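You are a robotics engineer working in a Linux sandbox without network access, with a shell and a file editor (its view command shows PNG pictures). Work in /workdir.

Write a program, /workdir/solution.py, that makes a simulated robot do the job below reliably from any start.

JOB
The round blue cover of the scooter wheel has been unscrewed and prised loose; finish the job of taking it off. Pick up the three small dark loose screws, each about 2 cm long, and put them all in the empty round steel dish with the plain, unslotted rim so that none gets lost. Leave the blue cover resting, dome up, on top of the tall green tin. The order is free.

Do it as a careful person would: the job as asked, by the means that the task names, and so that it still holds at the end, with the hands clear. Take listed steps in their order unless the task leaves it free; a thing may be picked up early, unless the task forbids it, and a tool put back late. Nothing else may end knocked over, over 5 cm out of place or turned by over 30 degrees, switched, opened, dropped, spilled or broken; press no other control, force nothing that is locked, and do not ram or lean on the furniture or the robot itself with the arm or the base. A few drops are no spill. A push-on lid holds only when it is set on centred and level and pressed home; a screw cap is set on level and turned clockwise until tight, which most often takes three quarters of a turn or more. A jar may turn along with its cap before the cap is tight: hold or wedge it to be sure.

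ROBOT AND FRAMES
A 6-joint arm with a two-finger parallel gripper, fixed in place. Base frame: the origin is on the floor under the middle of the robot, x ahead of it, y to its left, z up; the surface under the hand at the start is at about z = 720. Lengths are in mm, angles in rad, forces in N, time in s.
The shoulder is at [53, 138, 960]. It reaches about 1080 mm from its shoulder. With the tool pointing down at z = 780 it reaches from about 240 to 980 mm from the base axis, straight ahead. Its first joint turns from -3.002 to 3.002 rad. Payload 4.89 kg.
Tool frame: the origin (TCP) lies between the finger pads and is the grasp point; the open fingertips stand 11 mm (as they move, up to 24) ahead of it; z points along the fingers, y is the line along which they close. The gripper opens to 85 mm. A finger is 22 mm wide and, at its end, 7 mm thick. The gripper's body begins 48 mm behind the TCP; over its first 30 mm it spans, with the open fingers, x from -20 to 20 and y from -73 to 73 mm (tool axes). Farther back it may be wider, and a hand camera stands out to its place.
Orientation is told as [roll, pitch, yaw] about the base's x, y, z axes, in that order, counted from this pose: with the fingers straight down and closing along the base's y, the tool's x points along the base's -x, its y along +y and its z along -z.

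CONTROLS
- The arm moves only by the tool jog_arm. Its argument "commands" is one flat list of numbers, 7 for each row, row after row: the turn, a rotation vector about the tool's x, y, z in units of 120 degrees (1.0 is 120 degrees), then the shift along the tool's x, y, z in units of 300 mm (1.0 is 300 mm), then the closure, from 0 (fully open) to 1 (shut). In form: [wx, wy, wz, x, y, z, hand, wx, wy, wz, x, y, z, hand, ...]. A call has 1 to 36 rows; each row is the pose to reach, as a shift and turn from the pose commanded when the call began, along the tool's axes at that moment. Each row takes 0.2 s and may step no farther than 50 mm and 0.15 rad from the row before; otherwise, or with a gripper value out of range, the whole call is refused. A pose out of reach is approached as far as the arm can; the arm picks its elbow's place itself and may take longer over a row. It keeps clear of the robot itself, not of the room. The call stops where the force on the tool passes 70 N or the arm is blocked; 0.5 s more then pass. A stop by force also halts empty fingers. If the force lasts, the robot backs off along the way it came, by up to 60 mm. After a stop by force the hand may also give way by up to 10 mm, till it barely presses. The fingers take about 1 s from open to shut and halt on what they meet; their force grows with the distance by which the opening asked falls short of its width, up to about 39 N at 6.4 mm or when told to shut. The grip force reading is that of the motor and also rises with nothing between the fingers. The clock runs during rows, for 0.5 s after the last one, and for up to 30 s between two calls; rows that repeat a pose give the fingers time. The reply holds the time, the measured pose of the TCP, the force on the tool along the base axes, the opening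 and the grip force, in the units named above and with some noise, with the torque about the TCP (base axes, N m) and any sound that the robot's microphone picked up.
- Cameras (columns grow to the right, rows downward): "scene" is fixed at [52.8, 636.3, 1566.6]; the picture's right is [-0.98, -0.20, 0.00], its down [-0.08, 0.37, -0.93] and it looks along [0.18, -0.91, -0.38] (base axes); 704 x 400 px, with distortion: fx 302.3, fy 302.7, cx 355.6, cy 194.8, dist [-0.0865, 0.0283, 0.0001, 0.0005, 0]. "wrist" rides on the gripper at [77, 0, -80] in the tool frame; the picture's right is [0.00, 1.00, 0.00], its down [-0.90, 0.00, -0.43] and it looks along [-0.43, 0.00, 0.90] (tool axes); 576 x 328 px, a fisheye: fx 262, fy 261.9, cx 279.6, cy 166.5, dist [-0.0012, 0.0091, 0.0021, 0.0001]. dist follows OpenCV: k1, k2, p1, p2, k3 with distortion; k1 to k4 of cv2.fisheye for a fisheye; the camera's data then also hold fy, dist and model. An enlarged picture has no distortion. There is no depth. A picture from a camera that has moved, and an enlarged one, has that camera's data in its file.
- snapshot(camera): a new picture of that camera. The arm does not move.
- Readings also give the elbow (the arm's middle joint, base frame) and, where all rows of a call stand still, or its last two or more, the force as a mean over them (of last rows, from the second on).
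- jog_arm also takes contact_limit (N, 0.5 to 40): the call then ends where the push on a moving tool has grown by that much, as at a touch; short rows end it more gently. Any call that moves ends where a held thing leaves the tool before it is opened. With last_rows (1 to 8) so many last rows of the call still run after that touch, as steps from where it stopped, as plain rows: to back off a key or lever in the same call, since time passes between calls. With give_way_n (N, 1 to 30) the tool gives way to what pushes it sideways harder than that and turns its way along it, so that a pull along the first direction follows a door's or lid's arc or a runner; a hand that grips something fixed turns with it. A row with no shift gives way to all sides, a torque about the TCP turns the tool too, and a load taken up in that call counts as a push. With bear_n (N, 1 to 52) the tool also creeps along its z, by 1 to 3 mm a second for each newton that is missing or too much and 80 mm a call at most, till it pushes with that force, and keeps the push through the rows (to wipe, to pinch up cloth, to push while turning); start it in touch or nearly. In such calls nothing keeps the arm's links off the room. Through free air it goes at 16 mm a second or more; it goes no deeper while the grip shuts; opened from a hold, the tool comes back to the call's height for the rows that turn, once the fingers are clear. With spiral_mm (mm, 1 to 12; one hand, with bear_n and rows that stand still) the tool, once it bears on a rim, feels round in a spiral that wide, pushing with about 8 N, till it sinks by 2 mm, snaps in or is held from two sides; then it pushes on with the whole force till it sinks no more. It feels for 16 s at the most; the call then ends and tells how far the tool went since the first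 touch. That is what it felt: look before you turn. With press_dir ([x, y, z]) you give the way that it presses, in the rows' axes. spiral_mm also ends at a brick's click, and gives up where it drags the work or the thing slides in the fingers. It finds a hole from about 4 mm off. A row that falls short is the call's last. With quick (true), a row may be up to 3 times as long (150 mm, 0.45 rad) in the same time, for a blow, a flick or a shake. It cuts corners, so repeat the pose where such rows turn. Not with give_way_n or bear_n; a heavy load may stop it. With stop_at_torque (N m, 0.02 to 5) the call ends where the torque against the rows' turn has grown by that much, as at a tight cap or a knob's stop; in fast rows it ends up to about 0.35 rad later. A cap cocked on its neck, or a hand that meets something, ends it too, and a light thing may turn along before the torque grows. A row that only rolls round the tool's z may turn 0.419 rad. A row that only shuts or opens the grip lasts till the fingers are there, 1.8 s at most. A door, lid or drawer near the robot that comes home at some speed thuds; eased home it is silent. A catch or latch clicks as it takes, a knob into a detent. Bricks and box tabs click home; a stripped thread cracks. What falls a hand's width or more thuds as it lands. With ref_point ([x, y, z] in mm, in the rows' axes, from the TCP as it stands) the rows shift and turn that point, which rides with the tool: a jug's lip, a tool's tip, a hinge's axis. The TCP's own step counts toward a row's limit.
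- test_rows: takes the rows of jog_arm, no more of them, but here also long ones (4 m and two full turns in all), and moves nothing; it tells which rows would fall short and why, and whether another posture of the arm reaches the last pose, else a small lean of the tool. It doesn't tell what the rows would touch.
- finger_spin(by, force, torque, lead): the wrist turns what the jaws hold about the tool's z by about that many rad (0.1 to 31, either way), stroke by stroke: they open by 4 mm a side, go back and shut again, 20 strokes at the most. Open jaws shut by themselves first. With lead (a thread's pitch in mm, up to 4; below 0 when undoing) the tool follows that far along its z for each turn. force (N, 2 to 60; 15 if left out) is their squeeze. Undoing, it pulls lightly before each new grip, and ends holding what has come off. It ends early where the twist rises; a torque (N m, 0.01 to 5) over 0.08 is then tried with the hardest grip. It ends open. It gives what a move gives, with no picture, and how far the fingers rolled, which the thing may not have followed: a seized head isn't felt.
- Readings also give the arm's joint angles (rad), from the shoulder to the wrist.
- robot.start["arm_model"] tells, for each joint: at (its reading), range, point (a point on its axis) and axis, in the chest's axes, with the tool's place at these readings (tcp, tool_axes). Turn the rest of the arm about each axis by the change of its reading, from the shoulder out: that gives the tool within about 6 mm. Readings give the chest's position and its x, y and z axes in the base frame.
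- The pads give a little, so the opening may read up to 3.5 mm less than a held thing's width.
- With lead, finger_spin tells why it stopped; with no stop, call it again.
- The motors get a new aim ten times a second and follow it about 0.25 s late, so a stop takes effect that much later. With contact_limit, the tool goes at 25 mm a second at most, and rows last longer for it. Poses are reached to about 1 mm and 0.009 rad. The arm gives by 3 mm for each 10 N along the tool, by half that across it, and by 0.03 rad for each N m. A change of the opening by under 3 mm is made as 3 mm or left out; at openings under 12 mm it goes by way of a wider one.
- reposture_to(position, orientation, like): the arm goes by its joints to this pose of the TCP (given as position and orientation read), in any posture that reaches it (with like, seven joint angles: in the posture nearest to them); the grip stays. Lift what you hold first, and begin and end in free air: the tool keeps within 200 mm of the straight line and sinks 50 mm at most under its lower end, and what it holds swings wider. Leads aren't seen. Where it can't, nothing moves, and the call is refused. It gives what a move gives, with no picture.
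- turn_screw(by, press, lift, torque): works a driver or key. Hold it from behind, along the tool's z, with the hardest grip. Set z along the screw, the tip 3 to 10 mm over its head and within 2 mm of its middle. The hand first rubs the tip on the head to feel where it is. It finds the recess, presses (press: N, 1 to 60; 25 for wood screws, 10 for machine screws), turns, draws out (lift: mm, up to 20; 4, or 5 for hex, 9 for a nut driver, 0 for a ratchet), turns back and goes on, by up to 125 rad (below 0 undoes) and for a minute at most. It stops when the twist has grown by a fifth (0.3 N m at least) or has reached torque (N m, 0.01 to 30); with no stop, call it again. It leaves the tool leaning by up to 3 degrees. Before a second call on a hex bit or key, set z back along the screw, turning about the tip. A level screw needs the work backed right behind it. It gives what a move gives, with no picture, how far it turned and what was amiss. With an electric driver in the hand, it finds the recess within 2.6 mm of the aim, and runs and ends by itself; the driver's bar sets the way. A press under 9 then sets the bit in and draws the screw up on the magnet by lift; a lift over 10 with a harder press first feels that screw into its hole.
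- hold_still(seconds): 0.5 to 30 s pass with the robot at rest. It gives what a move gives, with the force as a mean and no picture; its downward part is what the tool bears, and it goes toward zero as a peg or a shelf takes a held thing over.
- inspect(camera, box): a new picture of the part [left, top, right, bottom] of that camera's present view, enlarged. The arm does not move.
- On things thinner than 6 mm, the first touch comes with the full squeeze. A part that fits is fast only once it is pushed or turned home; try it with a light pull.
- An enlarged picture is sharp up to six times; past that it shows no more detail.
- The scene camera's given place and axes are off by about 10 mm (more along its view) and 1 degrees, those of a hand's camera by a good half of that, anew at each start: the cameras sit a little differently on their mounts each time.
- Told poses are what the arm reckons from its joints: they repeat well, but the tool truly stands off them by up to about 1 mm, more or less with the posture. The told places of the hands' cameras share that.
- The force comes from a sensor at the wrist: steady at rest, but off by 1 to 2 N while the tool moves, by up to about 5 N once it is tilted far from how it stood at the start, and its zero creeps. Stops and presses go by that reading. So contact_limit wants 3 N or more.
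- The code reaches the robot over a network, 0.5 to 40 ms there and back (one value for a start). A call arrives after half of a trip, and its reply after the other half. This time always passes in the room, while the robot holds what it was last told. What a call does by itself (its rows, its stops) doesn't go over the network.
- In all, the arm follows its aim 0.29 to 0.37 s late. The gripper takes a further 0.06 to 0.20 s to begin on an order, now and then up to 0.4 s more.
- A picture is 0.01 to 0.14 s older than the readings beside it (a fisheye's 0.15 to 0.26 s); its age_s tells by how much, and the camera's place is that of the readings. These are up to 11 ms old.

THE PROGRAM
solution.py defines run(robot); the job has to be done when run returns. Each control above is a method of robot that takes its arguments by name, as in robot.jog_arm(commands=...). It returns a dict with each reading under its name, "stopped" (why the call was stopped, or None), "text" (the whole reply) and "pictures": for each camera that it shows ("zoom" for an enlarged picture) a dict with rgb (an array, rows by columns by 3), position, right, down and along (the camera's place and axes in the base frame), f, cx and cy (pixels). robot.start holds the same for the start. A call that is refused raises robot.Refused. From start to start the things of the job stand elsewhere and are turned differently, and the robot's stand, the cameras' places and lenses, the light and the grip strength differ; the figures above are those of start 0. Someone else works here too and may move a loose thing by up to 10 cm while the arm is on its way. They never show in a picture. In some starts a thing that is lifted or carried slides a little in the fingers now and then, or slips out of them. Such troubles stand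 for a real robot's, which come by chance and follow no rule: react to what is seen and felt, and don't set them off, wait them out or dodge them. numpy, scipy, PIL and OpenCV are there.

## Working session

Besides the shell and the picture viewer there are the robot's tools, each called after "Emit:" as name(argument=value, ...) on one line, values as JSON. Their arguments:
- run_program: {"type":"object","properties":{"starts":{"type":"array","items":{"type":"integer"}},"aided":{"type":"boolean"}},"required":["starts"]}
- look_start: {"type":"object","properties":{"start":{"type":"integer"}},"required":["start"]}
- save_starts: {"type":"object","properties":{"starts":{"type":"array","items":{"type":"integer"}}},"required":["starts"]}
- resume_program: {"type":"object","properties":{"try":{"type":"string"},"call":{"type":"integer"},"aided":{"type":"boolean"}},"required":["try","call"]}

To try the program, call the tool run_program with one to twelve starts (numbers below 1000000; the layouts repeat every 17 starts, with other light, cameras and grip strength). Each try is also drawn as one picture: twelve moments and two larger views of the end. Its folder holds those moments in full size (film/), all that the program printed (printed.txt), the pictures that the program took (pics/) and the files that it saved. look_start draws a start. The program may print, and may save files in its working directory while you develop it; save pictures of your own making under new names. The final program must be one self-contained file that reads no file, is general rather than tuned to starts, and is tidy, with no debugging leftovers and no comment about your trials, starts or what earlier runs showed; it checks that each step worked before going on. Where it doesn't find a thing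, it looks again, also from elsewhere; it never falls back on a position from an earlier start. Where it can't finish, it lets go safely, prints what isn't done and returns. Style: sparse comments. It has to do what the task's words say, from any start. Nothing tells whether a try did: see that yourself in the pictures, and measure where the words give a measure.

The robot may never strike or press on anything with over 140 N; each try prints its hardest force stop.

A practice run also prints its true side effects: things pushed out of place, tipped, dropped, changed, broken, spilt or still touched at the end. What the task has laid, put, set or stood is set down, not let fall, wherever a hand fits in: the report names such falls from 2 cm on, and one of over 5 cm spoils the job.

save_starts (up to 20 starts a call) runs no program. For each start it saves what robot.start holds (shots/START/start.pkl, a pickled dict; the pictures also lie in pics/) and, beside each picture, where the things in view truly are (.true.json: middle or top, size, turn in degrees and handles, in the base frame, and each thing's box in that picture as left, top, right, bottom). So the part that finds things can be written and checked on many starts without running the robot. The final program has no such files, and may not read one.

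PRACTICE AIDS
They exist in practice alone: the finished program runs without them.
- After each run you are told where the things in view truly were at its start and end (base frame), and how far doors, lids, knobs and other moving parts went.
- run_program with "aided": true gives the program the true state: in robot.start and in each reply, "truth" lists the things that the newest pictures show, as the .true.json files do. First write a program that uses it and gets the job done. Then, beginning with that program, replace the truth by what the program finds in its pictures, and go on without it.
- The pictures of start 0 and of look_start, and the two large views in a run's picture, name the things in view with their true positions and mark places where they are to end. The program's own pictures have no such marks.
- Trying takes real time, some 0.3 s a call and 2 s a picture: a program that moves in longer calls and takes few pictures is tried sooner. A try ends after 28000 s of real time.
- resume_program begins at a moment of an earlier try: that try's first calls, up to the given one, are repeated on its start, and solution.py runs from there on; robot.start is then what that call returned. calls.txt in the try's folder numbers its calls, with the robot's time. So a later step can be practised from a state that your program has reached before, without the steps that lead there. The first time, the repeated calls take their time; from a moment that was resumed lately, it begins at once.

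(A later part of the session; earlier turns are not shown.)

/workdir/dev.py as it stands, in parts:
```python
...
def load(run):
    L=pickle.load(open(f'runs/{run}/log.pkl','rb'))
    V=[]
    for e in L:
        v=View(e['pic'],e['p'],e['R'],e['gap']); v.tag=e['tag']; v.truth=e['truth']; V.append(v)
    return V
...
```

```bash
cd /workdir && for s in 1 2 3 8; do echo "=== $s"; cat runs/007_start$s/notes.txt | cut -c1-220; done
```

```text
=== 1
  24.8 #9 room [-1.4 -1.3 9.1 0.0 -0.0 -0.0] (850.74, 720.61) [608.0 -344.1 720.6] 514.02 1855
  24.8 #9 dish [568.0 50.0] 0.92
  24.8 #9 blue [499.9 -290.6 814.8 -2.5 1.8] (618, 5, 9)
  24.8 #9 green [510.5 -730.3] (277, 3, 9)
  24.8 #9 screws 850.74 (([858.3 133.6], 0.64), ([899.3 46.4], 0.63), ([862.3 183.6], 0.55), ([990.1 -62.6], 0.48), ([1004.6 -145.0], 0.42), ([912.8 -320.0], 0.39), ([1100.3 55.6], 0.38), ([978.1 -200.2], 0.37), ([1040.4
  53.0 #10 confirm [858.3 133.6 860.7] 0.64 [858.7 133.1 860.7] None 0.87
  53.0 #10 grasp [858.7 133.1 879.6] [0.000 0.000 -1.000] [-0.676 0.737 0.000] 5.28 -21.67
  57.1 #11 hover [858.5 133.6 860.7] None 0.76
  62.0 #11 closed [-0.207 -0.739 -0.142] 11.50
  67.4 #12 dish [568.0 50.0] 0.88
  67.4 #13 screws 734.61 ()
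  67.4 #13 release [599.3 49.5 764.1] [0.000 0.000 -1.000] 18.91 -14.64
  71.7 #14 dish [570.0 50.0] 0.92
  75.0 #14 set down True [0.127 0.669 -0.184] 11.50
  82.0 #15 dish [568.0 50.0] 0.89
  82.0 #16 screws 734.61 (([600.3 49.2], 0.84))
  82.0 #16 stored 1 1
  85.6 #17 confirm [899.3 46.4 860.7] 0.63 [899.5 46.6 860.7] None 0.89
  85.6 #17 grasp [899.5 46.6 879.6] [0.000 0.000 -1.000] [-0.052 0.999 0.000] 12.27 -36.00
  89.4 #18 hover [899.7 46.6 860.7] None 0.90
  94.2 #18 closed [0.743 -0.789 -0.242] 11.30
 100.0 #19 dish [568.0 50.0] 0.89
 100.0 #20 screws 734.61 (([600.5 49.2], 0.84))
 100.0 #20 release [558.9 79.8 764.0] [0.000 0.000 -1.000] 14.34 -14.64
 104.5 #21 dish [568.0 52.0] 0.49
 104.5 #21 set down False [0.4 0.5 44.8] 11.30
 108.4 #22 dish [568.0 50.0] 0.89
 108.4 #23 screws 734.61 (([600.5 49.5], 0.84))
 108.4 #23 release [558.9 79.8 764.0] [0.000 0.000 -1.000] 14.34 -14.64
 112.7 #24 dish [568.0 52.0] 0.48
 112.7 #24 set down False [-0.1 0.1 45.0] 11.30
 116.5 #25 dish [568.0 50.0] 0.89
 116.5 #26 screws 734.61 (([600.5 49.5], 0.84))
 116.5 #26 release [558.9 79.8 764.0] [0.000 0.000 -1.000] 14.34 -14.64
 121.0 #27 dish [568.0 52.0] 0.50
 121.0 #27 set down False [0.1 -0.5 45.2] 11.30
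 124.9 #28 dish [568.0 50.0] 0.90
 124.9 #29 screws 734.61 (([600.5 49.5], 0.85))
 124.9 #29 release [558.9 79.8 764.0] [0.000 0.000 -1.000] 14.34 -14.64
 129.2 #30 dish [568.0 52.0] 0.49
 129.2 #30 set down False [-0.3 0.4 46.1] 11.30
 133.1 #31 dish [568.0 50.0] 0.88
 133.1 #32 screws 734.61 (([600.5 49.5], 0.85))
 133.1 #32 release [558.9 79.8 764.0] [0.000 0.000 -1.000] 14.34 -14.64
 137.5 #33 dish [568.0 52.0] 0.49
 137.5 #33 set down False [-0.1 0.4 44.8] 11.30
 139.4 #33 release [874.4 27.1 880.1] [0.000 0.000 -1.000] 4.25 -4.89
 139.4 #33 route 22.00 22.00 ([559.1 80.0 935.1], [874.4 27.1 935.1], [874.4 27.1 935.1])
 152.3 #33 headings ((0.97, -1.00), (-0.44, -0.95), (-0.51, -1.05), (-1.44, -1.10), (-2.22, -1.25))
 165.5 #35 blue [499.0 -287.9 814.0 -2.8 1.9] (309, 2, 2)
 165.5 #35 headings ((2.90, -1.00), (1.38, -1.05), (0.97, -0.95), (-0.46, -1.10), (-2.03, -1.15))
 175.2 #35 at rim -1.00 [0.362 -0.105 0.218]
 177.4 #35 pinched 4.30
 187.2 #36 green [510.2 -727.8] (145, 1, 1)
 187.2 #36 over tin [510.2 -727.8 720.6] ([509.6 -730.0 939.4], [-0.005 0.021 1.000]) 4.30
 190.8 #36 short [443.9 -625.6 893.1] [444.1 -626.3 896.0] stopped in row 7: the force on the tool changed by as much as was asked; the commanded pose now lies on the ro
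 190.8 #36 seated [510.7 -729.7 894.3] 4.30
 200.8 #38 blue [510.6 -730.4 891.7 -0.9 -4.8] (350, 2, 2)
 200.8 #38 green [510.1 -727.9] (127, 2, 2)
 200.8 #38 result [0.6 -2.5 171.1] 0.14 0.05
 200.8 #38 cpu 34.32
=== 2
  24.4 #9 room [5.8 0.7 2.5 0.0 -0.0 -0.0] (850.27, 719.73) [609.4 -344.0 719.7] 437.69 3237
  24.4 #9 dish [578.0 -18.0] 0.97
  24.4 #9 blue [500.6 -289.0 813.6 -2.5 1.3] (648, 6, 9)
  24.4 #9 green [549.7 -752.8] (264, 3, 9)
  24.4 #9 screws 850.27 (([905.5 -38.9], 0.66), ([914.2 139.2], 0.63), ([848.6 144.2], 0.61), ([989.6 -60.8], 0.50), ([962.8 -142.8], 0.40), ([1041.2 -117.6], 0.39), ([1101.3 58.6], 0.38), ([908.3 -316.1], 0.36))
  52.5 #10 confirm [905.5 -38.9 860.3] 0.66 [905.9 -38.7 860.3] None 0.90
  52.5 #10 grasp [905.9 -38.7 879.2] [0.000 0.000 -1.000] [0.422 0.907 0.000] 1.90 -14.62
  56.3 #11 hover [906.1 -38.9 860.3] None 0.89
  61.0 #11 closed [-0.383 0.078 0.129] 11.50
  66.6 #12 dish [576.0 -18.0] 0.85
  66.6 #13 screws 733.73 ()
  66.6 #13 release [607.6 -18.1 763.5] [0.000 0.000 -1.000] 19.49 -14.64
  70.8 #14 dish [580.0 -18.0] 0.85
  74.0 #14 set down True [-0.184 -0.224 0.038] 11.50
  80.3 #15 dish [578.0 -18.0] 0.87
  80.3 #16 screws 733.73 (([608.3 -17.9], 0.83))
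  80.3 #16 stored 1 1
  84.2 #17 confirm [914.2 139.2 860.3] 0.63 [914.6 139.4 860.3] None 0.90
  84.2 #17 grasp [914.6 139.4 879.2] [0.000 0.000 -1.000] [0.045 0.999 0.000] 7.20 -26.11
  88.0 #18 hover [915.2 139.2 860.3] None 0.93
  92.6 #18 closed [0.217 0.028 -0.471] 11.50
  98.7 #19 dish [578.0 -18.0] 0.86
  98.7 #20 screws 733.73 (([608.3 -18.1], 0.84))
  98.7 #20 release [552.3 0.9 762.9] [0.000 0.000 -1.000] 14.65 -14.64
 103.0 #21 dish [576.0 -18.0] 0.49
 103.0 #21 set down False [0.5 -0.4 44.7] 11.50
 106.7 #22 dish [576.0 -18.0] 0.86
 106.7 #23 screws 733.73 (([608.1 -18.2], 0.83))
 106.7 #23 release [550.3 0.9 762.9] [0.000 0.000 -1.000] 14.65 -14.64
 110.8 #24 dish [576.0 -18.0] 0.47
 110.8 #24 set down False [0.2 -0.3 44.9] 11.50
 114.5 #25 dish [578.0 -18.0] 0.87
 114.5 #26 screws 733.73 (([608.5 -17.7], 0.83))
 114.5 #26 release [552.3 0.9 762.9] [0.000 0.000 -1.000] 14.65 -14.64
 118.8 #27 dish [576.0 -18.0] 0.48
 118.8 #27 set down False [0.8 0.1 44.3] 11.50
 122.4 #28 dish [578.0 -18.0] 0.87
 122.4 #29 screws 733.73 (([608.5 -18.1], 0.84))
 122.4 #29 release [552.3 0.9 762.9] [0.000 0.000 -1.000] 14.65 -14.64
 126.7 #30 dish [576.0 -18.0] 0.48
 126.7 #30 set down False [0.6 -0.0 44.6] 11.50
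 130.4 #31 dish [578.0 -18.0] 0.85
 130.4 #32 screws 733.73 (([608.5 -18.1], 0.84))
 130.4 #32 release [552.3 0.9 762.9] [0.000 0.000 -1.000] 14.65 -14.64
 134.7 #33 dish [576.0 -18.0] 0.48
 134.7 #33 set down False [-0.4 -0.0 45.3] 11.50
 136.5 #33 release [905.0 108.9 879.4] [0.000 0.000 -1.000] 4.39 -3.83
 147.2 #33 headings ((2.61, -1.00), (1.17, -0.95), (0.97, -1.05), (-0.49, -1.10), (-0.96, -0.90))
 160.5 #35 blue [500.1 -289.1 812.7 -2.7 1.9] (343, 2, 2)
 160.5 #35 headings ((2.16, -1.00), (0.85, -0.95), (0.30, -1.05), (-1.57, -1.10), (-1.59, -0.90))
 169.8 #35 at rim -1.00 [0.555 -0.245 -0.362]
 171.1 #35 pinched 4.30
 181.1 #36 green [548.4 -752.6] (181, 1, 1)
 181.1 #36 over tin [548.4 -752.6 719.7] ([551.3 -751.9 931.8], [0.014 -0.020 1.000]) 4.80
 184.8 #36 seated [549.1 -753.1 890.7] 4.80
 194.2 #38 blue [548.6 -752.9 890.5 -0.9 -0.9] (360, 2, 2)
 194.2 #38 green [548.0 -753.1] (130, 2, 2)
 194.2 #38 result [0.5 0.2 170.7] -0.26 0.01
 194.2 #38 cpu 34.03
=== 3
  26.7 #9 room [4.9 3.5 8.2 0.0 -0.0 0.0] (850.12, 720.30) [608.2 -397.0 720.3] 438.33 1639
  26.7 #9 dish [740.0 0.0] 0.90
  26.7 #9 blue [499.2 -339.0 813.0 -3.0 1.5] (604, 5, 9)
  26.7 #9 green [504.4 -753.7] (266, 3, 9)
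  26.7 #9 screws 850.12 (([908.8 -72.2], 0.72), ([879.6 -68.0], 0.65), ([878.0 66.6], 0.63), ([1095.1 190.0], 0.61), ([988.9 -111.3], 0.46), ([967.3 -367.9], 0.44), ([1003.6 -191.6], 0.43), ([960.9 -194.4], 0.43), ([1099
  56.7 #10 confirm [908.8 -72.2 860.1] 0.72 [908.8 -72.0 860.1] None 0.89
  56.7 #10 grasp [908.8 -72.0 879.0] [0.000 0.000 -1.000] [0.873 0.488 0.000] 2.17 -14.87
  61.6 #11 hover [909.2 -72.0 860.1] None 0.92
  66.7 #11 closed [0.934 -0.057 -0.221] 11.70
  72.5 #12 dish [738.0 0.0] 0.84
  72.5 #13 screws 734.30 ()
  72.5 #13 release [770.5 0.8 763.7] [0.000 0.000 -1.000] 17.00 -14.64
  77.3 #14 dish [742.0 0.0] 0.81
  80.6 #14 set down True [0.098 -0.237 0.311] 11.70
  87.6 #15 dish [740.0 0.0] 0.81
  87.6 #16 screws 734.30 (([770.1 1.3], 0.83))
  87.6 #16 stored 1 1
  90.6 #17 confirm [879.6 -68.0 860.1] 0.65 [879.6 -68.2 860.1] None 0.91
  90.6 #17 grasp [878.0 -68.1 880.4] [0.119 -0.009 -0.993] [0.269 0.963 0.023] 11.02 -31.71
  95.0 #18 hover [879.8 -67.9 860.1] None 0.90
 100.2 #18 closed [0.186 0.269 0.256] 11.70
 104.6 #19 dish [738.0 0.0] 0.81
 104.6 #20 screws 734.30 (([769.9 1.1], 0.82))
 104.6 #20 release [712.8 19.2 765.8] [0.000 0.000 -1.000] 15.33 -14.64
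 108.9 #21 dish [740.0 0.0] 0.47
 108.9 #21 set down False [0.3 -0.5 44.9] 11.70
 112.7 #22 dish [738.0 0.0] 0.86
 112.7 #23 screws 734.30 (([770.1 1.3], 0.82))
 112.7 #23 release [712.8 19.2 765.8] [0.000 0.000 -1.000] 15.33 -14.64
 117.2 #24 dish [740.0 0.0] 0.46
 117.2 #24 set down False [0.3 0.2 44.7] 11.70
 120.7 #24 SOUND heard: thud
 120.7 #24 short [699.1 -1.6 970.6] [698.4 -2.0 970.7] stopped in row 6: the held thing left the tool; the commanded pose is now the measured one
 124.1 #25 dish [740.0 0.0] 0.86
 124.1 #26 screws 734.30 (([770.0 1.5], 0.82), ([738.2 17.5], 0.73))
 124.1 #26 stored 2 2
 127.2 #27 confirm [878.0 66.6 860.1] 0.63 [878.0 67.2 860.1] None 0.87
 127.2 #27 grasp [878.0 67.2 879.0] [0.000 0.000 -1.000] [-0.871 0.491 0.000] 4.64 -19.81
 132.3 #28 hover [877.6 66.0 860.1] None 0.78
 137.5 #28 closed [0.234 -0.107 0.079] 11.70
 143.3 #29 dish [738.0 0.0] 0.87
 143.3 #30 screws 734.30 (([770.0 1.5], 0.81), ([738.3 17.6], 0.73))
 143.3 #30 release [712.1 -19.1 764.0] [0.000 0.000 -1.000] 14.33 -14.64
 148.0 #31 dish [738.0 0.0] 0.52
 148.0 #31 set down False [0.2 -0.5 44.8] 11.70
 151.8 #32 dish [738.0 0.0] 0.86
 151.8 #33 screws 734.30 (([770.3 1.3], 0.82), ([738.5 17.4], 0.73))
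 151.8 #33 release [706.0 -0.3 764.0] [0.000 0.000 -1.000] 14.05 -14.64
 156.3 #34 dish [738.0 0.0] 0.45
 156.3 #34 set down False [0.2 0.4 45.4] 11.70
 160.2 #35 dish [738.0 0.0] 0.86
 160.2 #36 screws 734.30 (([770.1 1.1], 0.83), ([738.3 17.2], 0.73))
 160.2 #36 release [712.1 -19.1 764.0] [0.000 0.000 -1.000] 14.33 -14.64
 164.9 #37 dish [738.0 0.0] 0.51
 164.9 #37 set down False [0.4 -0.8 45.0] 11.70
 168.7 #38 dish [738.0 0.0] 0.84
 168.7 #39 screws 734.30 (([770.0 1.1], 0.82), ([738.3 17.2], 0.75))
 168.7 #39 release [712.1 -19.1 764.0] [0.000 0.000 -1.000] 14.33 -14.64
 173.4 #40 dish [738.0 0.0] 0.50
 173.4 #40 set down False [-0.1 -1.1 44.7] 11.70
 177.3 #41 dish [738.0 0.0] 0.86
 177.3 #42 screws 734.30 (([769.9 1.5], 0.82), ([738.2 17.5], 0.74))
 177.3 #42 release [712.1 -19.1 764.0] [0.000 0.000 -1.000] 14.33 -14.64
 181.9 #43 dish [738.0 0.0] 0.51
 181.9 #43 set down False [0.4 -0.3 45.1] 11.70
 183.8 #43 release [852.1 85.6 879.8] [0.000 0.000 -1.000] 7.36 -8.00
 183.8 #43 route 22.00 22.00 ([712.0 -19.7 934.8], [852.1 85.6 934.8], [852.1 85.6 934.8])
 196.6 #43 headings ((2.58, -1.00), (2.25, -1.05), (0.90, -1.10), (0.67, -0.95), (-0.80, -1.15))
 210.1 #45 blue [498.7 -339.6 812.0 -2.2 1.7] (338, 2, 2)
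 210.1 #45 headings ((2.15, -1.00), (2.10, -1.05), (0.50, -1.10), (0.25, -0.95), (-1.61, -1.15))
 220.1 #45 at rim -1.00 [0.850 -0.028 0.694]
 221.6 #45 pinched 4.40
 231.2 #46 green [503.2 -754.9] (165, 1, 1)
 231.2 #46 over tin [503.2 -754.9 720.3] ([503.6 -753.8 936.9], [0.004 -0.002 1.000]) 4.40
 235.4 #46 short [437.5 -650.7 892.8] [437.6 -651.3 894.7] stopped in row 7: the force on the tool changed by as much as was asked; the commanded pose now lies on the ro
 235.4 #46 seated [503.9 -755.0 893.5] 4.40
 245.1 #48 blue [504.5 -758.3 890.5 2.4 -4.8] (368, 2, 2)
 245.1 #48 green [503.2 -754.5] (143, 2, 2)
 245.1 #48 result [1.3 -3.8 170.2] -0.80 0.05
 245.1 #48 cpu 38.57
=== 8
  25.2 #9 room [-0.2 -3.4 3.8 0.0 -0.0 -0.0] (850.72, 720.83) [659.5 -345.2 720.8] 487.23 2427
  25.2 #9 dish [792.0 64.0] 0.92
  25.2 #9 blue [550.6 -290.3 814.0 -2.3 1.4] (809, 7, 9)
  25.2 #9 green [554.3 -712.9] (333, 4, 9)
  25.2 #9 screws 850.72 (([915.9 -21.5], 0.73), ([892.6 160.7], 0.72), ([922.7 129.7], 0.71), ([1040.7 -61.7], 0.53), ([963.0 -325.9], 0.42), ([1011.3 -144.1], 0.40), ([1093.8 -109.7], 0.38), ([993.7 -133.3], 0.37), ([10
  52.6 #10 confirm [915.9 -21.5 860.7] 0.73 [916.1 -21.2 860.7] None 0.87
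  52.6 #10 grasp [916.1 -21.2 879.6] [0.000 0.000 -1.000] [0.023 1.000 0.000] 2.31 -16.62
  56.4 #11 hover [917.9 -19.7 855.3] 0.15 0.40
  65.1 #14 screws 850.72 (([892.5 160.7], 0.81), ([940.2 -80.2], 0.75), ([922.6 129.6], 0.71), ([1039.7 -61.5], 0.57), ([1012.9 -144.2], 0.49), ([1084.5 -129.8], 0.44), ([1034.6 -172.2], 0.43), ([1055.5 -142.5], 0.42), (
  71.7 #15 confirm [892.5 160.7 860.7] 0.81 [892.7 160.9 860.7] None 0.90
  71.7 #15 grasp [892.7 160.9 879.6] [0.000 0.000 -1.000] [-0.694 0.720 0.000] 8.71 -28.54
  75.9 #16 hover [892.9 160.9 860.7] None 0.86
  80.8 #16 closed [-0.093 0.332 -0.522] 11.70
  85.5 #17 dish [792.0 64.0] 0.86
  85.5 #18 screws 734.83 ()
  85.5 #18 release [824.2 64.3 763.9] [0.000 0.000 -1.000] 16.21 -14.64
  90.0 #19 dish [794.0 64.0] 0.86
  93.3 #19 set down True [-0.172 0.028 -0.125] 11.70
 100.2 #20 dish [792.0 64.0] 0.86
 100.2 #21 screws 734.83 (([824.6 64.2], 0.82))
 100.2 #21 stored 1 1
 103.4 #22 confirm [940.2 -80.2 855.3] 0.75 [938.9 -79.8 855.3] 4.53 0.71
 103.4 #22 grasp [938.4 -82.7 876.1] [0.000 0.000 -1.000] [-0.983 0.186 0.000] 10.08 -29.95
 108.9 #23 hover [940.2 -80.2 855.3] 4.64 0.67
 113.8 #23 closed [-0.223 -0.180 0.078] 11.70
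 120.1 #24 dish [792.0 64.0] 0.85
 120.1 #25 screws 734.83 (([822.0 64.0], 0.61))
 120.1 #25 release [759.4 64.1 761.1] [0.000 0.000 -1.000] 16.77 -14.64
 124.5 #26 dish [792.0 66.0] 0.48
 124.5 #26 set down False [0.5 -0.3 45.2] 11.70
 128.2 #27 dish [792.0 64.0] 0.86
 128.2 #28 screws 734.83 (([822.2 63.8], 0.63))
 128.2 #28 release [759.4 64.1 761.1] [0.000 0.000 -1.000] 16.77 -14.64
 132.5 #29 dish [792.0 66.0] 0.48
 132.5 #29 set down False [0.7 -0.3 45.0] 11.70
 136.2 #30 dish [792.0 64.0] 0.86
 136.2 #31 screws 734.83 (([822.5 64.0], 0.61))
 136.2 #31 release [759.4 64.1 761.1] [0.000 0.000 -1.000] 16.77 -14.64
 140.5 #32 dish [792.0 66.0] 0.48
 140.5 #32 set down False [0.8 0.6 45.2] 11.70
 144.3 #33 dish [792.0 64.0] 0.85
 144.3 #34 screws 734.83 (([822.0 63.8], 0.61))
 144.3 #34 release [759.4 64.1 761.1] [0.000 0.000 -1.000] 16.77 -14.64
 148.6 #35 dish [792.0 66.0] 0.47
 148.6 #35 set down False [0.5 0.3 44.5] 11.70
 152.3 #36 dish [792.0 64.0] 0.85
 152.3 #37 screws 734.83 (([822.5 64.0], 0.62))
 152.3 #37 release [759.4 64.1 761.1] [0.000 0.000 -1.000] 16.77 -14.64
 156.6 #38 dish [792.0 66.0] 0.47
 156.6 #38 set down False [0.3 0.0 44.9] 11.70
 158.5 #38 release [924.6 -70.0 877.0] [0.000 0.000 -1.000] 6.63 -5.77
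 158.5 #38 route 22.00 22.00 ([759.5 63.6 932.0], [924.6 -70.0 932.0], [924.6 -70.0 932.0])
 170.7 #38 headings ((5.11, -0.85), (4.72, -0.90), (3.76, -0.95), (3.22, -0.80), (2.27, -1.00))
 183.8 #40 blue [550.0 -289.1 812.7 -2.8 1.8] (286, 2, 2)
 183.8 #40 headings ((5.07, -0.85), (4.36, -0.90), (3.36, -0.80), (3.31, -0.95), (2.42, -1.00))
 193.3 #40 at rim -0.85 [0.422 0.129 -0.187]
 195.0 #40 pinched 4.40
 204.6 #41 green [555.2 -713.5] (131, 1, 1)
 204.6 #41 over tin [555.2 -713.5 720.8] ([552.7 -713.1 939.3], [-0.012 0.014 1.000]) 4.40
 208.6 #41 short [469.6 -624.4 893.3] [469.9 -624.5 895.5] stopped in row 7: the force on the tool changed by as much as was asked; the commanded pose now lies on the ro
 208.6 #41 seated [555.4 -713.0 893.5] 4.40
 218.1 #43 blue [555.5 -713.3 890.4 3.0 -3.3] (343, 2, 2)
 218.1 #43 green [553.9 -712.5] (96, 1, 2)
 218.1 #43 result [0.8 -0.1 169.6] -1.45 0.04
 218.1 #43 cpu 38.64
```

```bash
cd /workdir && for s in 4 7; do echo "=== $s"; cat runs/007_start$s/notes.txt | cut -c1-220; done
```

```text
=== 4
  25.1 #9 room [2.5 2.8 -3.9 0.0 0.0 -0.0] (851.01, 721.96) [608.7 -345.2 722.0] 443.42 1773
  25.1 #9 dish [738.0 76.0] 0.94
  25.1 #9 blue [499.6 -289.5 814.4 -2.6 1.1] (608, 5, 9)
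  25.1 #9 green [506.5 -670.0] (308, 4, 9)
  25.1 #9 screws 851.01 (([907.8 -29.0], 0.72), ([899.6 50.8], 0.70), ([867.7 27.2], 0.65), ([989.7 -61.7], 0.47), ([1002.8 -145.1], 0.44), ([963.0 -143.2], 0.42), ([984.1 -169.0], 0.42), ([1099.2 55.8], 0.41), ([904.8 -
  55.6 #10 confirm [907.8 -29.0 861.0] 0.72 [908.0 -28.8 861.0] None 0.89
  55.6 #10 grasp [896.5 -28.4 886.7] [0.522 -0.017 -0.853] [0.500 0.816 0.290] 10.65 -18.55
  60.1 #11 hover [907.4 -29.0 861.0] None 0.92
  65.1 #11 closed [0.306 0.207 -0.164] 0.00
  76.4 #14 screws 851.01 (([867.9 27.0], 0.81), ([920.8 -29.0], 0.80), ([899.9 51.0], 0.80), ([989.4 -61.1], 0.51), ([1033.7 -129.8], 0.51), ([961.0 -143.8], 0.47), ([1004.0 -142.2], 0.42), ([960.2 -113.0], 0.38), ([1012
  82.7 #15 confirm [867.9 27.0 861.0] 0.81 [867.6 27.0 861.0] None 0.82
  82.7 #15 grasp [867.6 27.0 879.9] [0.000 0.000 -1.000] [0.814 0.581 0.000] 5.74 -22.02
  87.6 #16 hover [868.5 26.8 861.0] None 0.88
  92.6 #16 closed [-0.622 -0.331 0.183] 11.50
  98.4 #17 dish [738.0 76.0] 0.88
  98.4 #18 screws 735.96 ()
  98.4 #18 release [770.0 75.3 765.8] [0.000 0.000 -1.000] 16.71 -14.64
 102.9 #19 dish [740.0 76.0] 0.87
 106.2 #19 set down True [0.125 0.455 0.147] 11.50
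 113.2 #20 dish [738.0 76.0] 0.91
 113.2 #21 screws 735.96 (([769.8 75.8], 0.79))
 113.2 #21 stored 1 1
 116.5 #22 confirm [920.8 -29.0 855.6] 0.80 [917.3 -29.0 861.0] None 0.82
 116.5 #22 grasp [917.5 -22.1 885.3] [-0.011 -0.371 -0.929] [0.847 0.489 -0.206] 4.07 -8.97
 121.4 #23 hover [922.0 -27.7 855.6] -0.07 0.73
 126.3 #23 closed [-0.184 0.081 -0.067] 0.00
 137.9 #26 screws 851.01 (([899.8 50.8], 0.81), ([921.3 -25.8], 0.81), ([987.8 -60.7], 0.48), ([961.1 -144.0], 0.45), ([1032.8 -129.6], 0.44), ([1013.2 -12.1], 0.41), ([966.5 -101.3], 0.39), ([979.3 -75.3], 0.38), ([1002
 143.2 #27 confirm [899.8 50.8 861.0] 0.81 [900.0 51.0 861.0] None 0.88
 143.2 #27 grasp [900.0 51.0 879.9] [0.000 0.000 -1.000] [-0.602 0.799 0.000] 12.17 -35.12
 147.6 #28 hover [899.8 51.0 861.0] None 0.88
 152.6 #28 closed [0.178 -0.131 -0.217] 11.50
 157.1 #29 dish [738.0 76.0] 0.87
 157.1 #30 screws 735.96 (([769.8 76.0], 0.77))
 157.1 #30 release [712.3 94.6 765.4] [0.000 0.000 -1.000] 14.24 -14.64
 161.5 #31 dish [736.0 78.0] 0.52
 164.8 #31 set down True [0.241 0.089 0.247] 11.50
 171.5 #32 dish [738.0 76.0] 0.92
 171.5 #33 screws 735.96 (([769.6 76.0], 0.79), ([712.2 95.0], 0.78))
 171.5 #33 stored 2 2
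 174.9 #34 confirm [921.3 -25.8 855.6] 0.81 [919.1 -25.3 855.6] 6.10 0.78
 174.9 #34 grasp [905.2 -25.4 883.6] [0.522 -0.014 -0.853] [0.544 0.776 0.320] 4.70 0.19
 179.2 #35 hover [919.3 -25.1 855.6] 6.02 0.79
 184.2 #35 closed [-0.392 -0.030 -0.053] 0.00
 196.0 #38 screws 851.01 (([921.4 -25.9], 0.81), ([988.9 -61.6], 0.50), ([959.9 -145.8], 0.45), ([1012.9 -12.5], 0.41), ([1003.7 -142.9], 0.41), ([1120.5 -147.7], 0.40), ([972.7 -87.5], 0.37), ([1034.0 -129.8], 0.36))
 202.5 #39 confirm [921.4 -25.9 855.6] 0.81 [918.8 -25.2 855.6] 6.10 0.77
 202.5 #39 grasp [904.9 -25.3 883.6] [0.522 -0.014 -0.853] [0.544 0.776 0.320] 5.06 -0.53
 206.8 #40 hover [919.0 -24.8 855.6] 6.02 0.79
 211.5 #40 closed [0.359 0.222 0.146] 0.00
 223.1 #43 screws 851.01 (([921.6 -25.8], 0.81), ([988.8 -61.1], 0.52), ([961.2 -144.0], 0.49), ([1012.5 -12.3], 0.42), ([1003.8 -143.2], 0.42), ([1028.8 -126.8], 0.40), ([968.9 -261.2], 0.39), ([1058.7 68.5], 0.38), ([9
 229.2 #44 confirm [921.6 -25.8 855.6] 0.81 [919.0 -25.0 855.6] 6.10 0.77
 229.2 #44 grasp [905.1 -25.1 883.6] [0.522 -0.014 -0.853] [0.544 0.776 0.320] 4.90 -0.20
 233.5 #45 hover [919.0 -25.0 855.6] 6.02 0.79
 238.5 #45 closed [0.609 0.025 0.345] 0.00
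 249.8 #48 screws 851.01 (([921.3 -25.7], 0.80), ([988.5 -61.3], 0.50), ([959.7 -145.5], 0.47), ([985.1 -166.3], 0.44), ([1012.4 -12.6], 0.38), ([970.0 -93.0], 0.38), ([1003.4 -143.6], 0.38), ([978.3 -77.0], 0.37))
 255.8 #49 confirm [921.3 -25.7 855.6] 0.80 [919.2 -25.2 855.6] 6.10 0.77
 255.8 #49 grasp [905.3 -25.3 883.6] [0.522 -0.014 -0.853] [0.544 0.776 0.320] 4.62 0.35
 260.2 #50 hover [919.1 -24.8 855.6] 6.02 0.80
 265.2 #50 closed [0.259 0.022 -0.054] 0.00
 276.9 #53 screws 851.01 (([921.3 -25.4], 0.80), ([988.2 -60.9], 0.49), ([961.2 -143.6], 0.48), ([972.0 -90.2], 0.43), ([1032.0 -129.7], 0.43), ([1003.6 -149.2], 0.42), ([1012.5 -11.8], 0.40), ([1118.8 -146.5], 0.38))
 283.1 #54 confirm [921.3 -25.4 855.6] 0.80 [919.1 -25.2 855.6] 6.10 0.77
 283.1 #54 grasp [905.2 -25.3 883.6] [0.522 -0.014 -0.853] [0.544 0.776 0.320] 4.76 0.07
 287.5 #55 hover [918.9 -24.9 855.6] 6.02 0.79
 292.5 #55 closed [0.609 0.071 -0.254] 0.00
 304.0 #58 screws 851.01 (([921.6 -25.7], 0.79), ([961.0 -144.7], 0.50), ([988.3 -61.0], 0.49), ([1013.0 -11.6], 0.41), ([958.1 -113.3], 0.39), ([985.2 -166.7], 0.39), ([1028.8 -126.6], 0.39), ([1059.1 70.4], 0.39), ([97
 310.3 #59 confirm [921.6 -25.7 855.6] 0.79 [919.0 -25.2 855.6] 6.10 0.77
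 310.3 #59 grasp [905.1 -25.3 883.6] [0.522 -0.014 -0.853] [0.544 0.776 0.320] 4.87 -0.14
 314.6 #60 hover [919.2 -25.2 855.6] 6.02 0.79
 319.4 #60 closed [0.359 0.172 0.446] 0.00
 331.0 #63 screws 851.01 (([921.3 -25.7], 0.80), ([988.6 -60.9], 0.54), ([959.9 -145.5], 0.47), ([1033.2 -130.0], 0.44), ([951.1 -122.2], 0.44), ([1012.0 -11.6], 0.43), ([1003.8 -146.2], 0.43), ([1119.1 -147.0], 0.37), (
 337.0 #64 confirm [921.3 -25.7 855.6] 0.80 [918.7 -24.9 855.6] 6.10 0.76
 337.0 #64 grasp [904.8 -25.0 883.6] [0.522 -0.014 -0.853] [0.544 0.776 0.320] 5.21 -0.83
 341.4 #65 hover [919.1 -24.9 855.6] 6.02 0.79
 346.1 #65 closed [0.360 0.226 0.345] 0.00
 357.7 #68 screws 851.01 (([921.6 -25.8], 0.80), ([988.2 -60.7], 0.49), ([960.5 -143.9], 0.46), ([1012.9 -11.1], 0.40), ([1005.2 -149.5], 0.37), ([979.4 -74.7], 0.37), ([965.9 -101.7], 0.37), ([1120.0 -146.8], 0.36))
 363.2 #69 confirm [921.6 -25.8 855.6] 0.80 [919.0 -25.2 855.6] 6.10 0.78
 363.2 #69 grasp [905.1 -25.3 883.6] [0.522 -0.014 -0.853] [0.544 0.776 0.320] 4.86 -0.12
 367.4 #70 hover [920.1 -25.2 855.6] 6.02 0.79
 372.4 #70 closed [0.009 -0.279 0.146] 0.00
 375.5 #70 headings ((2.86, -1.00), (1.07, -1.05), (0.69, -0.95), (-0.79, -1.10), (-2.13, -1.20))
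 388.9 #72 blue [499.4 -289.2 812.2 -2.5 1.6] (319, 2, 2)
 388.9 #72 headings ((1.56, -1.00), (0.18, -1.05), (-0.35, -0.95), (-0.86, -1.10), (-1.89, -1.25))
 398.3 #72 at rim -1.00 [-0.336 -0.489 -0.219]
 400.0 #72 pinched 4.50
 409.2 #73 green [505.0 -670.2] (150, 1, 1)
 409.2 #73 over tin [505.0 -670.2 722.0] ([506.5 -669.8 936.7], [0.004 0.006 1.000]) 4.50
 413.2 #73 seated [505.6 -670.3 892.2] 4.50
 422.6 #75 blue [507.4 -671.7 889.8 2.2 -0.6] (351, 2, 2)
 422.6 #75 green [504.7 -670.1] (129, 2, 2)
 422.6 #75 result [2.8 -1.6 167.8] -3.20 0.02
 422.6 #75 cpu 81.51
=== 7
  24.8 #9 room [-0.5 0.2 6.6 0.0 -0.0 0.0] (850.07, 719.87) [657.7 -394.5 719.9] 483.90 2150
  24.8 #9 dish [692.0 -66.0] 0.95
  24.8 #9 blue [549.4 -339.7 813.9 -2.3 1.6] (802, 7, 9)
  24.8 #9 green [577.4 -715.4] (275, 3, 9)
  24.8 #9 screws 850.07 (([952.0 -93.8], 0.68), ([977.0 95.6], 0.64), ([918.0 -73.8], 0.63), ([1039.9 -111.9], 0.52), ([1034.1 -222.8], 0.49), ([1009.8 -195.0], 0.43), ([993.6 -185.0], 0.37), ([1009.0 -164.4], 0.36))
  53.8 #10 confirm [952.0 -93.8 860.1] 0.68 [952.0 -93.4 860.1] None 0.90
  53.8 #10 grasp [943.4 -92.6 881.2] [0.520 -0.051 -0.853] [0.098 0.995 -0.000] 3.62 -12.64
  57.7 #11 hover [952.4 -93.6 860.1] None 0.93
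  62.6 #11 closed [-0.699 -0.397 0.201] 11.60
  67.9 #12 dish [692.0 -68.0] 0.84
  67.9 #13 screws 733.87 ()
  67.9 #13 release [725.8 -68.7 767.5] [0.000 0.000 -1.000] 18.47 -14.64
  72.4 #14 dish [694.0 -68.0] 0.78
  75.6 #14 set down True [-0.313 -0.212 0.410] 11.60
  82.4 #15 dish [692.0 -66.0] 0.86
  82.4 #16 screws 733.87 (([728.0 -71.1], 0.76))
  82.4 #16 stored 1 1
  86.1 #17 confirm [977.0 95.6 860.1] 0.64 [977.4 95.4 860.1] None 0.86
  86.1 #17 grasp [974.0 95.1 880.9] [0.237 0.023 -0.971] [-0.097 0.995 -0.000] 4.53 -18.18
  90.0 #18 hover [977.6 95.4 860.1] None 0.87
  94.9 #18 closed [-0.200 0.127 0.796] 11.60
  96.5 #18 short [974.2 95.1 915.9] [974.0 94.5 915.2] stopped in row 5: the held thing left the tool; the commanded pose is now the measured one
 105.5 #21 screws 850.07 (([986.0 90.8], 0.79), ([949.4 -132.2], 0.77), ([1038.4 -112.4], 0.56), ([765.7 42.9], 0.49), ([1111.0 23.7], 0.40), ([1147.8 2.0], 0.39), ([1026.5 -132.9], 0.37), ([1064.2 -61.8], 0.37))
 111.1 #22 confirm [986.0 90.8 854.7] 0.79 [986.2 90.9 854.7] 0.45 0.76
 111.1 #22 grasp [974.6 90.9 878.6] [0.520 0.048 -0.853] [0.030 0.997 0.075] 1.57 2.13
 115.4 #23 hover [985.7 90.9 854.7] 0.45 0.83
 120.3 #23 closed [-0.204 0.536 0.890] 0.00
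 131.9 #26 screws 850.07 (([989.5 85.9], 0.81), ([949.2 -132.3], 0.78), ([1038.4 -112.1], 0.53), ([848.2 235.4], 0.52), ([776.1 35.1], 0.51), ([1111.1 24.1], 0.45))
 137.8 #27 confirm [989.5 85.9 854.7] 0.81 [986.7 86.3 854.7] 6.10 0.74
 137.8 #27 grasp [984.0 85.2 878.1] [0.237 0.021 -0.971] [0.178 0.982 0.064] 2.62 -12.35
 141.4 #28 hover [985.7 86.3 860.1] None 0.77
 146.4 #28 closed [0.1 -0.5 4.9] 0.00
 158.1 #31 screws 850.07 (([989.9 83.8], 0.80), ([949.1 -132.1], 0.78), ([848.6 235.4], 0.53), ([1038.8 -112.0], 0.53), ([777.9 33.3], 0.47), ([1111.1 24.5], 0.44), ([1147.9 7.3], 0.42))
 164.4 #32 confirm [989.9 83.8 854.7] 0.80 [987.3 84.4 854.7] 6.10 0.74
 164.4 #32 grasp [984.6 83.3 878.1] [0.237 0.020 -0.971] [0.178 0.982 0.064] 3.38 -13.87
 168.2 #33 hover [987.9 84.6 854.7] 6.02 0.76
 173.2 #33 closed [0.369 0.888 0.562] 10.80
 178.9 #34 dish [692.0 -66.0] 0.86
 178.9 #35 screws 733.87 (([728.0 -71.1], 0.76))
 178.9 #35 release [666.8 -46.3 764.7] [0.000 0.000 -1.000] 15.20 -14.64
 182.9 #35 short [666.8 -46.3 809.7] [667.0 -46.1 809.6] stopped in row 6: the held thing left the tool; the commanded pose is now the measured one
 182.9 #35 set down False [0.2 0.2 44.9] 0.00
 188.4 #36 dish [692.0 -66.0] 0.85
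 188.4 #37 screws 733.87 (([728.2 -71.3], 0.75), ([640.7 -52.4], 0.73))
 188.4 #37 stored 2 2
 191.8 #38 confirm [949.1 -132.1 854.7] 0.78 [946.1 -131.4 854.7] 2.09 0.61
 191.8 #38 grasp [934.2 -127.4 881.8] [0.367 -0.051 -0.929] [0.810 0.508 0.293] 5.37 -9.49
 196.4 #39 hover [949.7 -132.7 854.7] 2.09 0.81
 201.4 #39 closed [-0.553 0.440 1.940] 0.00
 212.9 #42 screws 850.07 (([947.4 -133.5], 0.82), ([1039.5 -110.7], 0.50), ([1012.5 -192.9], 0.46), ([1036.6 -215.3], 0.45), ([1081.3 -175.1], 0.39), ([1062.7 -61.5], 0.39), ([1087.1 -345.7], 0.38), ([1046.6 -204.4], 0.3
 219.5 #43 confirm [947.4 -133.5 854.7] 0.82 [947.2 -133.3 854.7] 2.17 0.82
 219.5 #43 grasp [935.1 -129.4 881.6] [0.367 -0.052 -0.929] [0.774 0.571 0.274] 5.59 -10.52
 224.1 #44 hover [948.2 -133.9 854.7] 2.17 0.83
 229.1 #44 closed [0.424 0.297 2.485] 0.00
 240.4 #47 screws 850.07 (([950.4 -132.0], 0.81), ([1039.3 -110.7], 0.49), ([1055.5 -192.0], 0.46), ([1012.8 -191.6], 0.46), ([1036.2 -215.8], 0.45), ([1008.4 -162.7], 0.40), ([1011.9 -368.3], 0.39), ([1079.7 -176.3], 0.
 246.4 #48 confirm [950.4 -132.0 854.7] 0.81 [947.7 -131.1 854.7] 2.09 0.61
 246.4 #48 grasp [929.0 -126.2 883.5] [0.518 -0.072 -0.853] [0.751 0.516 0.413] 6.67 -7.05
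 251.2 #49 hover [951.1 -132.4 854.7] 2.02 0.82
 256.2 #49 closed [0.295 -0.534 0.264] 0.00
 268.1 #52 screws 850.07 (([950.4 -132.0], 0.80), ([1039.3 -110.2], 0.52), ([1011.7 -193.9], 0.47), ([1036.2 -216.2], 0.47), ([991.5 -184.7], 0.45), ([1053.9 -196.0], 0.41), ([1090.6 -170.1], 0.40), ([1076.1 -177.7], 0.3
 274.3 #53 confirm [950.4 -132.0 854.7] 0.80 [947.3 -131.3 854.7] 2.09 0.61
 274.3 #53 grasp [935.3 -127.3 881.8] [0.367 -0.051 -0.929] [0.810 0.508 0.293] 4.32 -7.39
 278.9 #54 hover [951.0 -132.2 854.7] 2.02 0.82
 283.9 #54 closed [0.252 -0.061 2.339] 0.00
 295.8 #57 screws 850.07 (([955.7 -130.1], 0.81), ([1039.6 -110.6], 0.50), ([1011.6 -194.3], 0.45), ([1036.8 -215.9], 0.44), ([992.3 -183.3], 0.42), ([1055.3 -192.3], 0.41), ([1078.5 -176.9], 0.39), ([1062.8 -63.2], 0.38
 302.2 #58 confirm [955.7 -130.1 854.7] 0.81 [955.2 -129.9 854.7] 1.76 0.71
 302.2 #58 grasp [937.3 -124.7 883.7] [0.518 -0.070 -0.853] [0.783 0.440 0.439] 1.73 8.25
 307.1 #59 hover [955.8 -130.7 854.7] 1.83 0.84
 312.1 #59 closed [0.075 -0.048 -0.184] 0.00
 323.8 #62 screws 850.07 (([955.6 -130.3], 0.80), ([759.6 -140.7], 0.53), ([1039.6 -110.7], 0.53), ([1034.8 -222.8], 0.49), ([1011.2 -194.1], 0.47), ([1092.2 -167.9], 0.40), ([1007.2 -163.1], 0.38), ([1063.6 -61.7], 0.37
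 328.9 #63 confirm [955.6 -130.3 854.7] 0.80 [955.7 -130.0 854.7] 1.83 0.70
 328.9 #63 grasp [937.7 -124.8 883.6] [0.518 -0.070 -0.853] [0.755 0.506 0.417] 1.07 12.85
 333.7 #64 hover [955.9 -130.2 854.7] 1.83 0.79
 338.6 #64 closed [0.053 -0.238 -0.266] 0.00
 350.4 #67 screws 850.07 (([955.5 -130.4], 0.81), ([758.9 -140.1], 0.55), ([1039.5 -110.7], 0.53), ([1012.3 -192.7], 0.48), ([1037.0 -215.0], 0.43), ([1063.0 -62.7], 0.43), ([1090.6 -169.2], 0.42), ([1008.3 -163.2], 0.38
 356.4 #68 confirm [955.5 -130.4 854.7] 0.81 [955.4 -129.7 854.7] 1.83 0.71
 356.4 #68 grasp [937.4 -124.5 883.6] [0.518 -0.070 -0.853] [0.755 0.506 0.417] 1.03 13.16
 361.2 #69 hover [956.0 -130.5 854.7] 1.83 0.80
 366.2 #69 closed [0.704 0.616 0.234] 0.00
 369.4 #69 headings ((5.18, -0.85), (4.64, -0.90), (3.83, -0.80), (3.43, -0.95), (2.71, -0.75))
 382.3 #71 blue [549.0 -339.5 812.8 -2.7 1.8] (341, 2, 2)
 382.3 #71 headings ((4.61, -0.85), (4.02, -0.90), (3.42, -0.45), (3.36, -0.80), (3.19, -0.95))
 392.0 #71 at rim -0.85 [-0.019 -0.248 0.127]
 393.7 #71 pinched 4.40
 402.9 #72 green [577.1 -715.4] (149, 1, 1)
 402.9 #72 over tin [577.1 -715.4 719.9] ([577.5 -715.5 936.5], [-0.006 0.016 1.000]) 4.40
 406.8 #72 seated [577.2 -715.1 890.7] 4.40
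 416.0 #74 blue [336.3 -576.8 944.7 34.6 -31.3] (313, 2, 2)
 416.0 #74 green [576.5 -715.2] (129, 2, 2)
 416.0 #74 result [-240.1 138.4 224.8] 53.81 0.44
 416.0 #74 headings ((12.00, -0.80), (11.95, -0.85), (11.95, -0.75), (11.90, -0.90), (11.90, -0.70))
 421.2 #74 short [207.5 -444.1 1134.7] [278.1 -484.7 1109.5] None
 423.2 #74 short [214.2 -437.8 1134.7] [278.0 -484.7 1109.3] None
 425.3 #74 short [201.0 -450.7 1134.7] [278.0 -484.7 1109.3] None
 427.4 #74 short [221.3 -431.8 1134.7] [278.0 -484.7 1109.3] None
 429.4 #74 short [194.8 -457.6 1134.7] [278.0 -484.7 1109.3] None
 431.5 #74 short [228.7 -426.3 1134.7] [278.0 -484.7 1109.3] None
 431.5 #74 cpu 81.58
```

```bash
cd /workdir && cat mont.py; ls runs/007_start4/pics | head -30; cat > pics.py <<'E'
import sys, pickle, numpy as np, cv2
from PIL import Image
# pics.py run out cols width idx...
run, out, cols, w = sys.argv[1], sys.argv[2], int(sys.argv[3]), int(sys.argv[4])
L = pickle.load(open(f'runs/{run}/log.pkl','rb'))
ims=[]
for i in map(int, sys.argv[5:]):
    im = np.ascontiguousarray(L[i]['pic']['rgb']); s=w/im.shape[1]
    im = cv2.resize(im,None,fx=s,fy=s,interpolation=cv2.INTER_CUBIC)
    cv2.putText(im,f'#{i}',(5,18),0,0.6,(255,0,0),2); ims.append(im)
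H=max(i.shape[0] for i in ims); rows=(len(ims)+cols-1)//cols
M=np.zeros((rows*H,cols*w,3),np.uint8)
for k,im in enumerate(ims): M[k//cols*H:k//cols*H+im.shape[0],k%cols*w:k%cols*w+im.shape[1]]=im[:,:w]
Image.fromarray(M).save(out)
E
python3 pics.py 007_start4 v/a.png 3 520 9 12 13 10 11 35; python3 pics.py 007_start7 v/b.png 3 520 29 30 31 39 73 74;  python3 pics.py 007_start1 v/c.png 2 700 14 21
```

```text
import sys,cv2,numpy as np,glob,os
def mont(ims,out,cols=3,w=None):
    if w: ims=[cv2.resize(i,(w,int(i.shape[0]*w/i.shape[1])),interpolation=cv2.INTER_AREA) for i in ims]
    rows=[]
    W=max(i.shape[1] for i in ims)
    for k in range(0,len(ims),cols):
        g=ims[k:k+cols];H=max(i.shape[0] for i in g)
        r=np.zeros((H,W*cols,3),np.uint8)
        for j,i in enumerate(g): r[:i.shape[0],j*W:j*W+i.shape[1]]=i
        rows.append(r)
    cv2.imwrite(out,np.vstack(rows))
if __name__=='__main__':
    out,cols,w=sys.argv[1],int(sys.argv[2]),int(sys.argv[3])
    ims=[]
    for f in sys.argv[4:]:
        i=cv2.imread(f);cv2.putText(i,os.path.basename(f)[:-4],(5,20),0,0.6,(0,255,255),2);ims.append(i)
    mont(ims,out,cols,w or None)
000_scene.json
000_scene.png
000_wrist.json
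000_wrist.png
003_wrist.json
003_wrist.png
006_wrist.json
006_wrist.png
008_wrist.json
008_wrist.png
011_wrist.json
011_wrist.png
013_wrist.json
013_wrist.png
016_wrist.json
016_wrist.png
018_wrist.json
018_wrist.png
020_wrist.json
020_wrist.png
023_wrist.json
023_wrist.png
027_zoom.json
027_zoom.png
031_zoom.json
031_zoom.png
041_wrist.json
041_wrist.png
043_wrist.json
043_wrist.png
```

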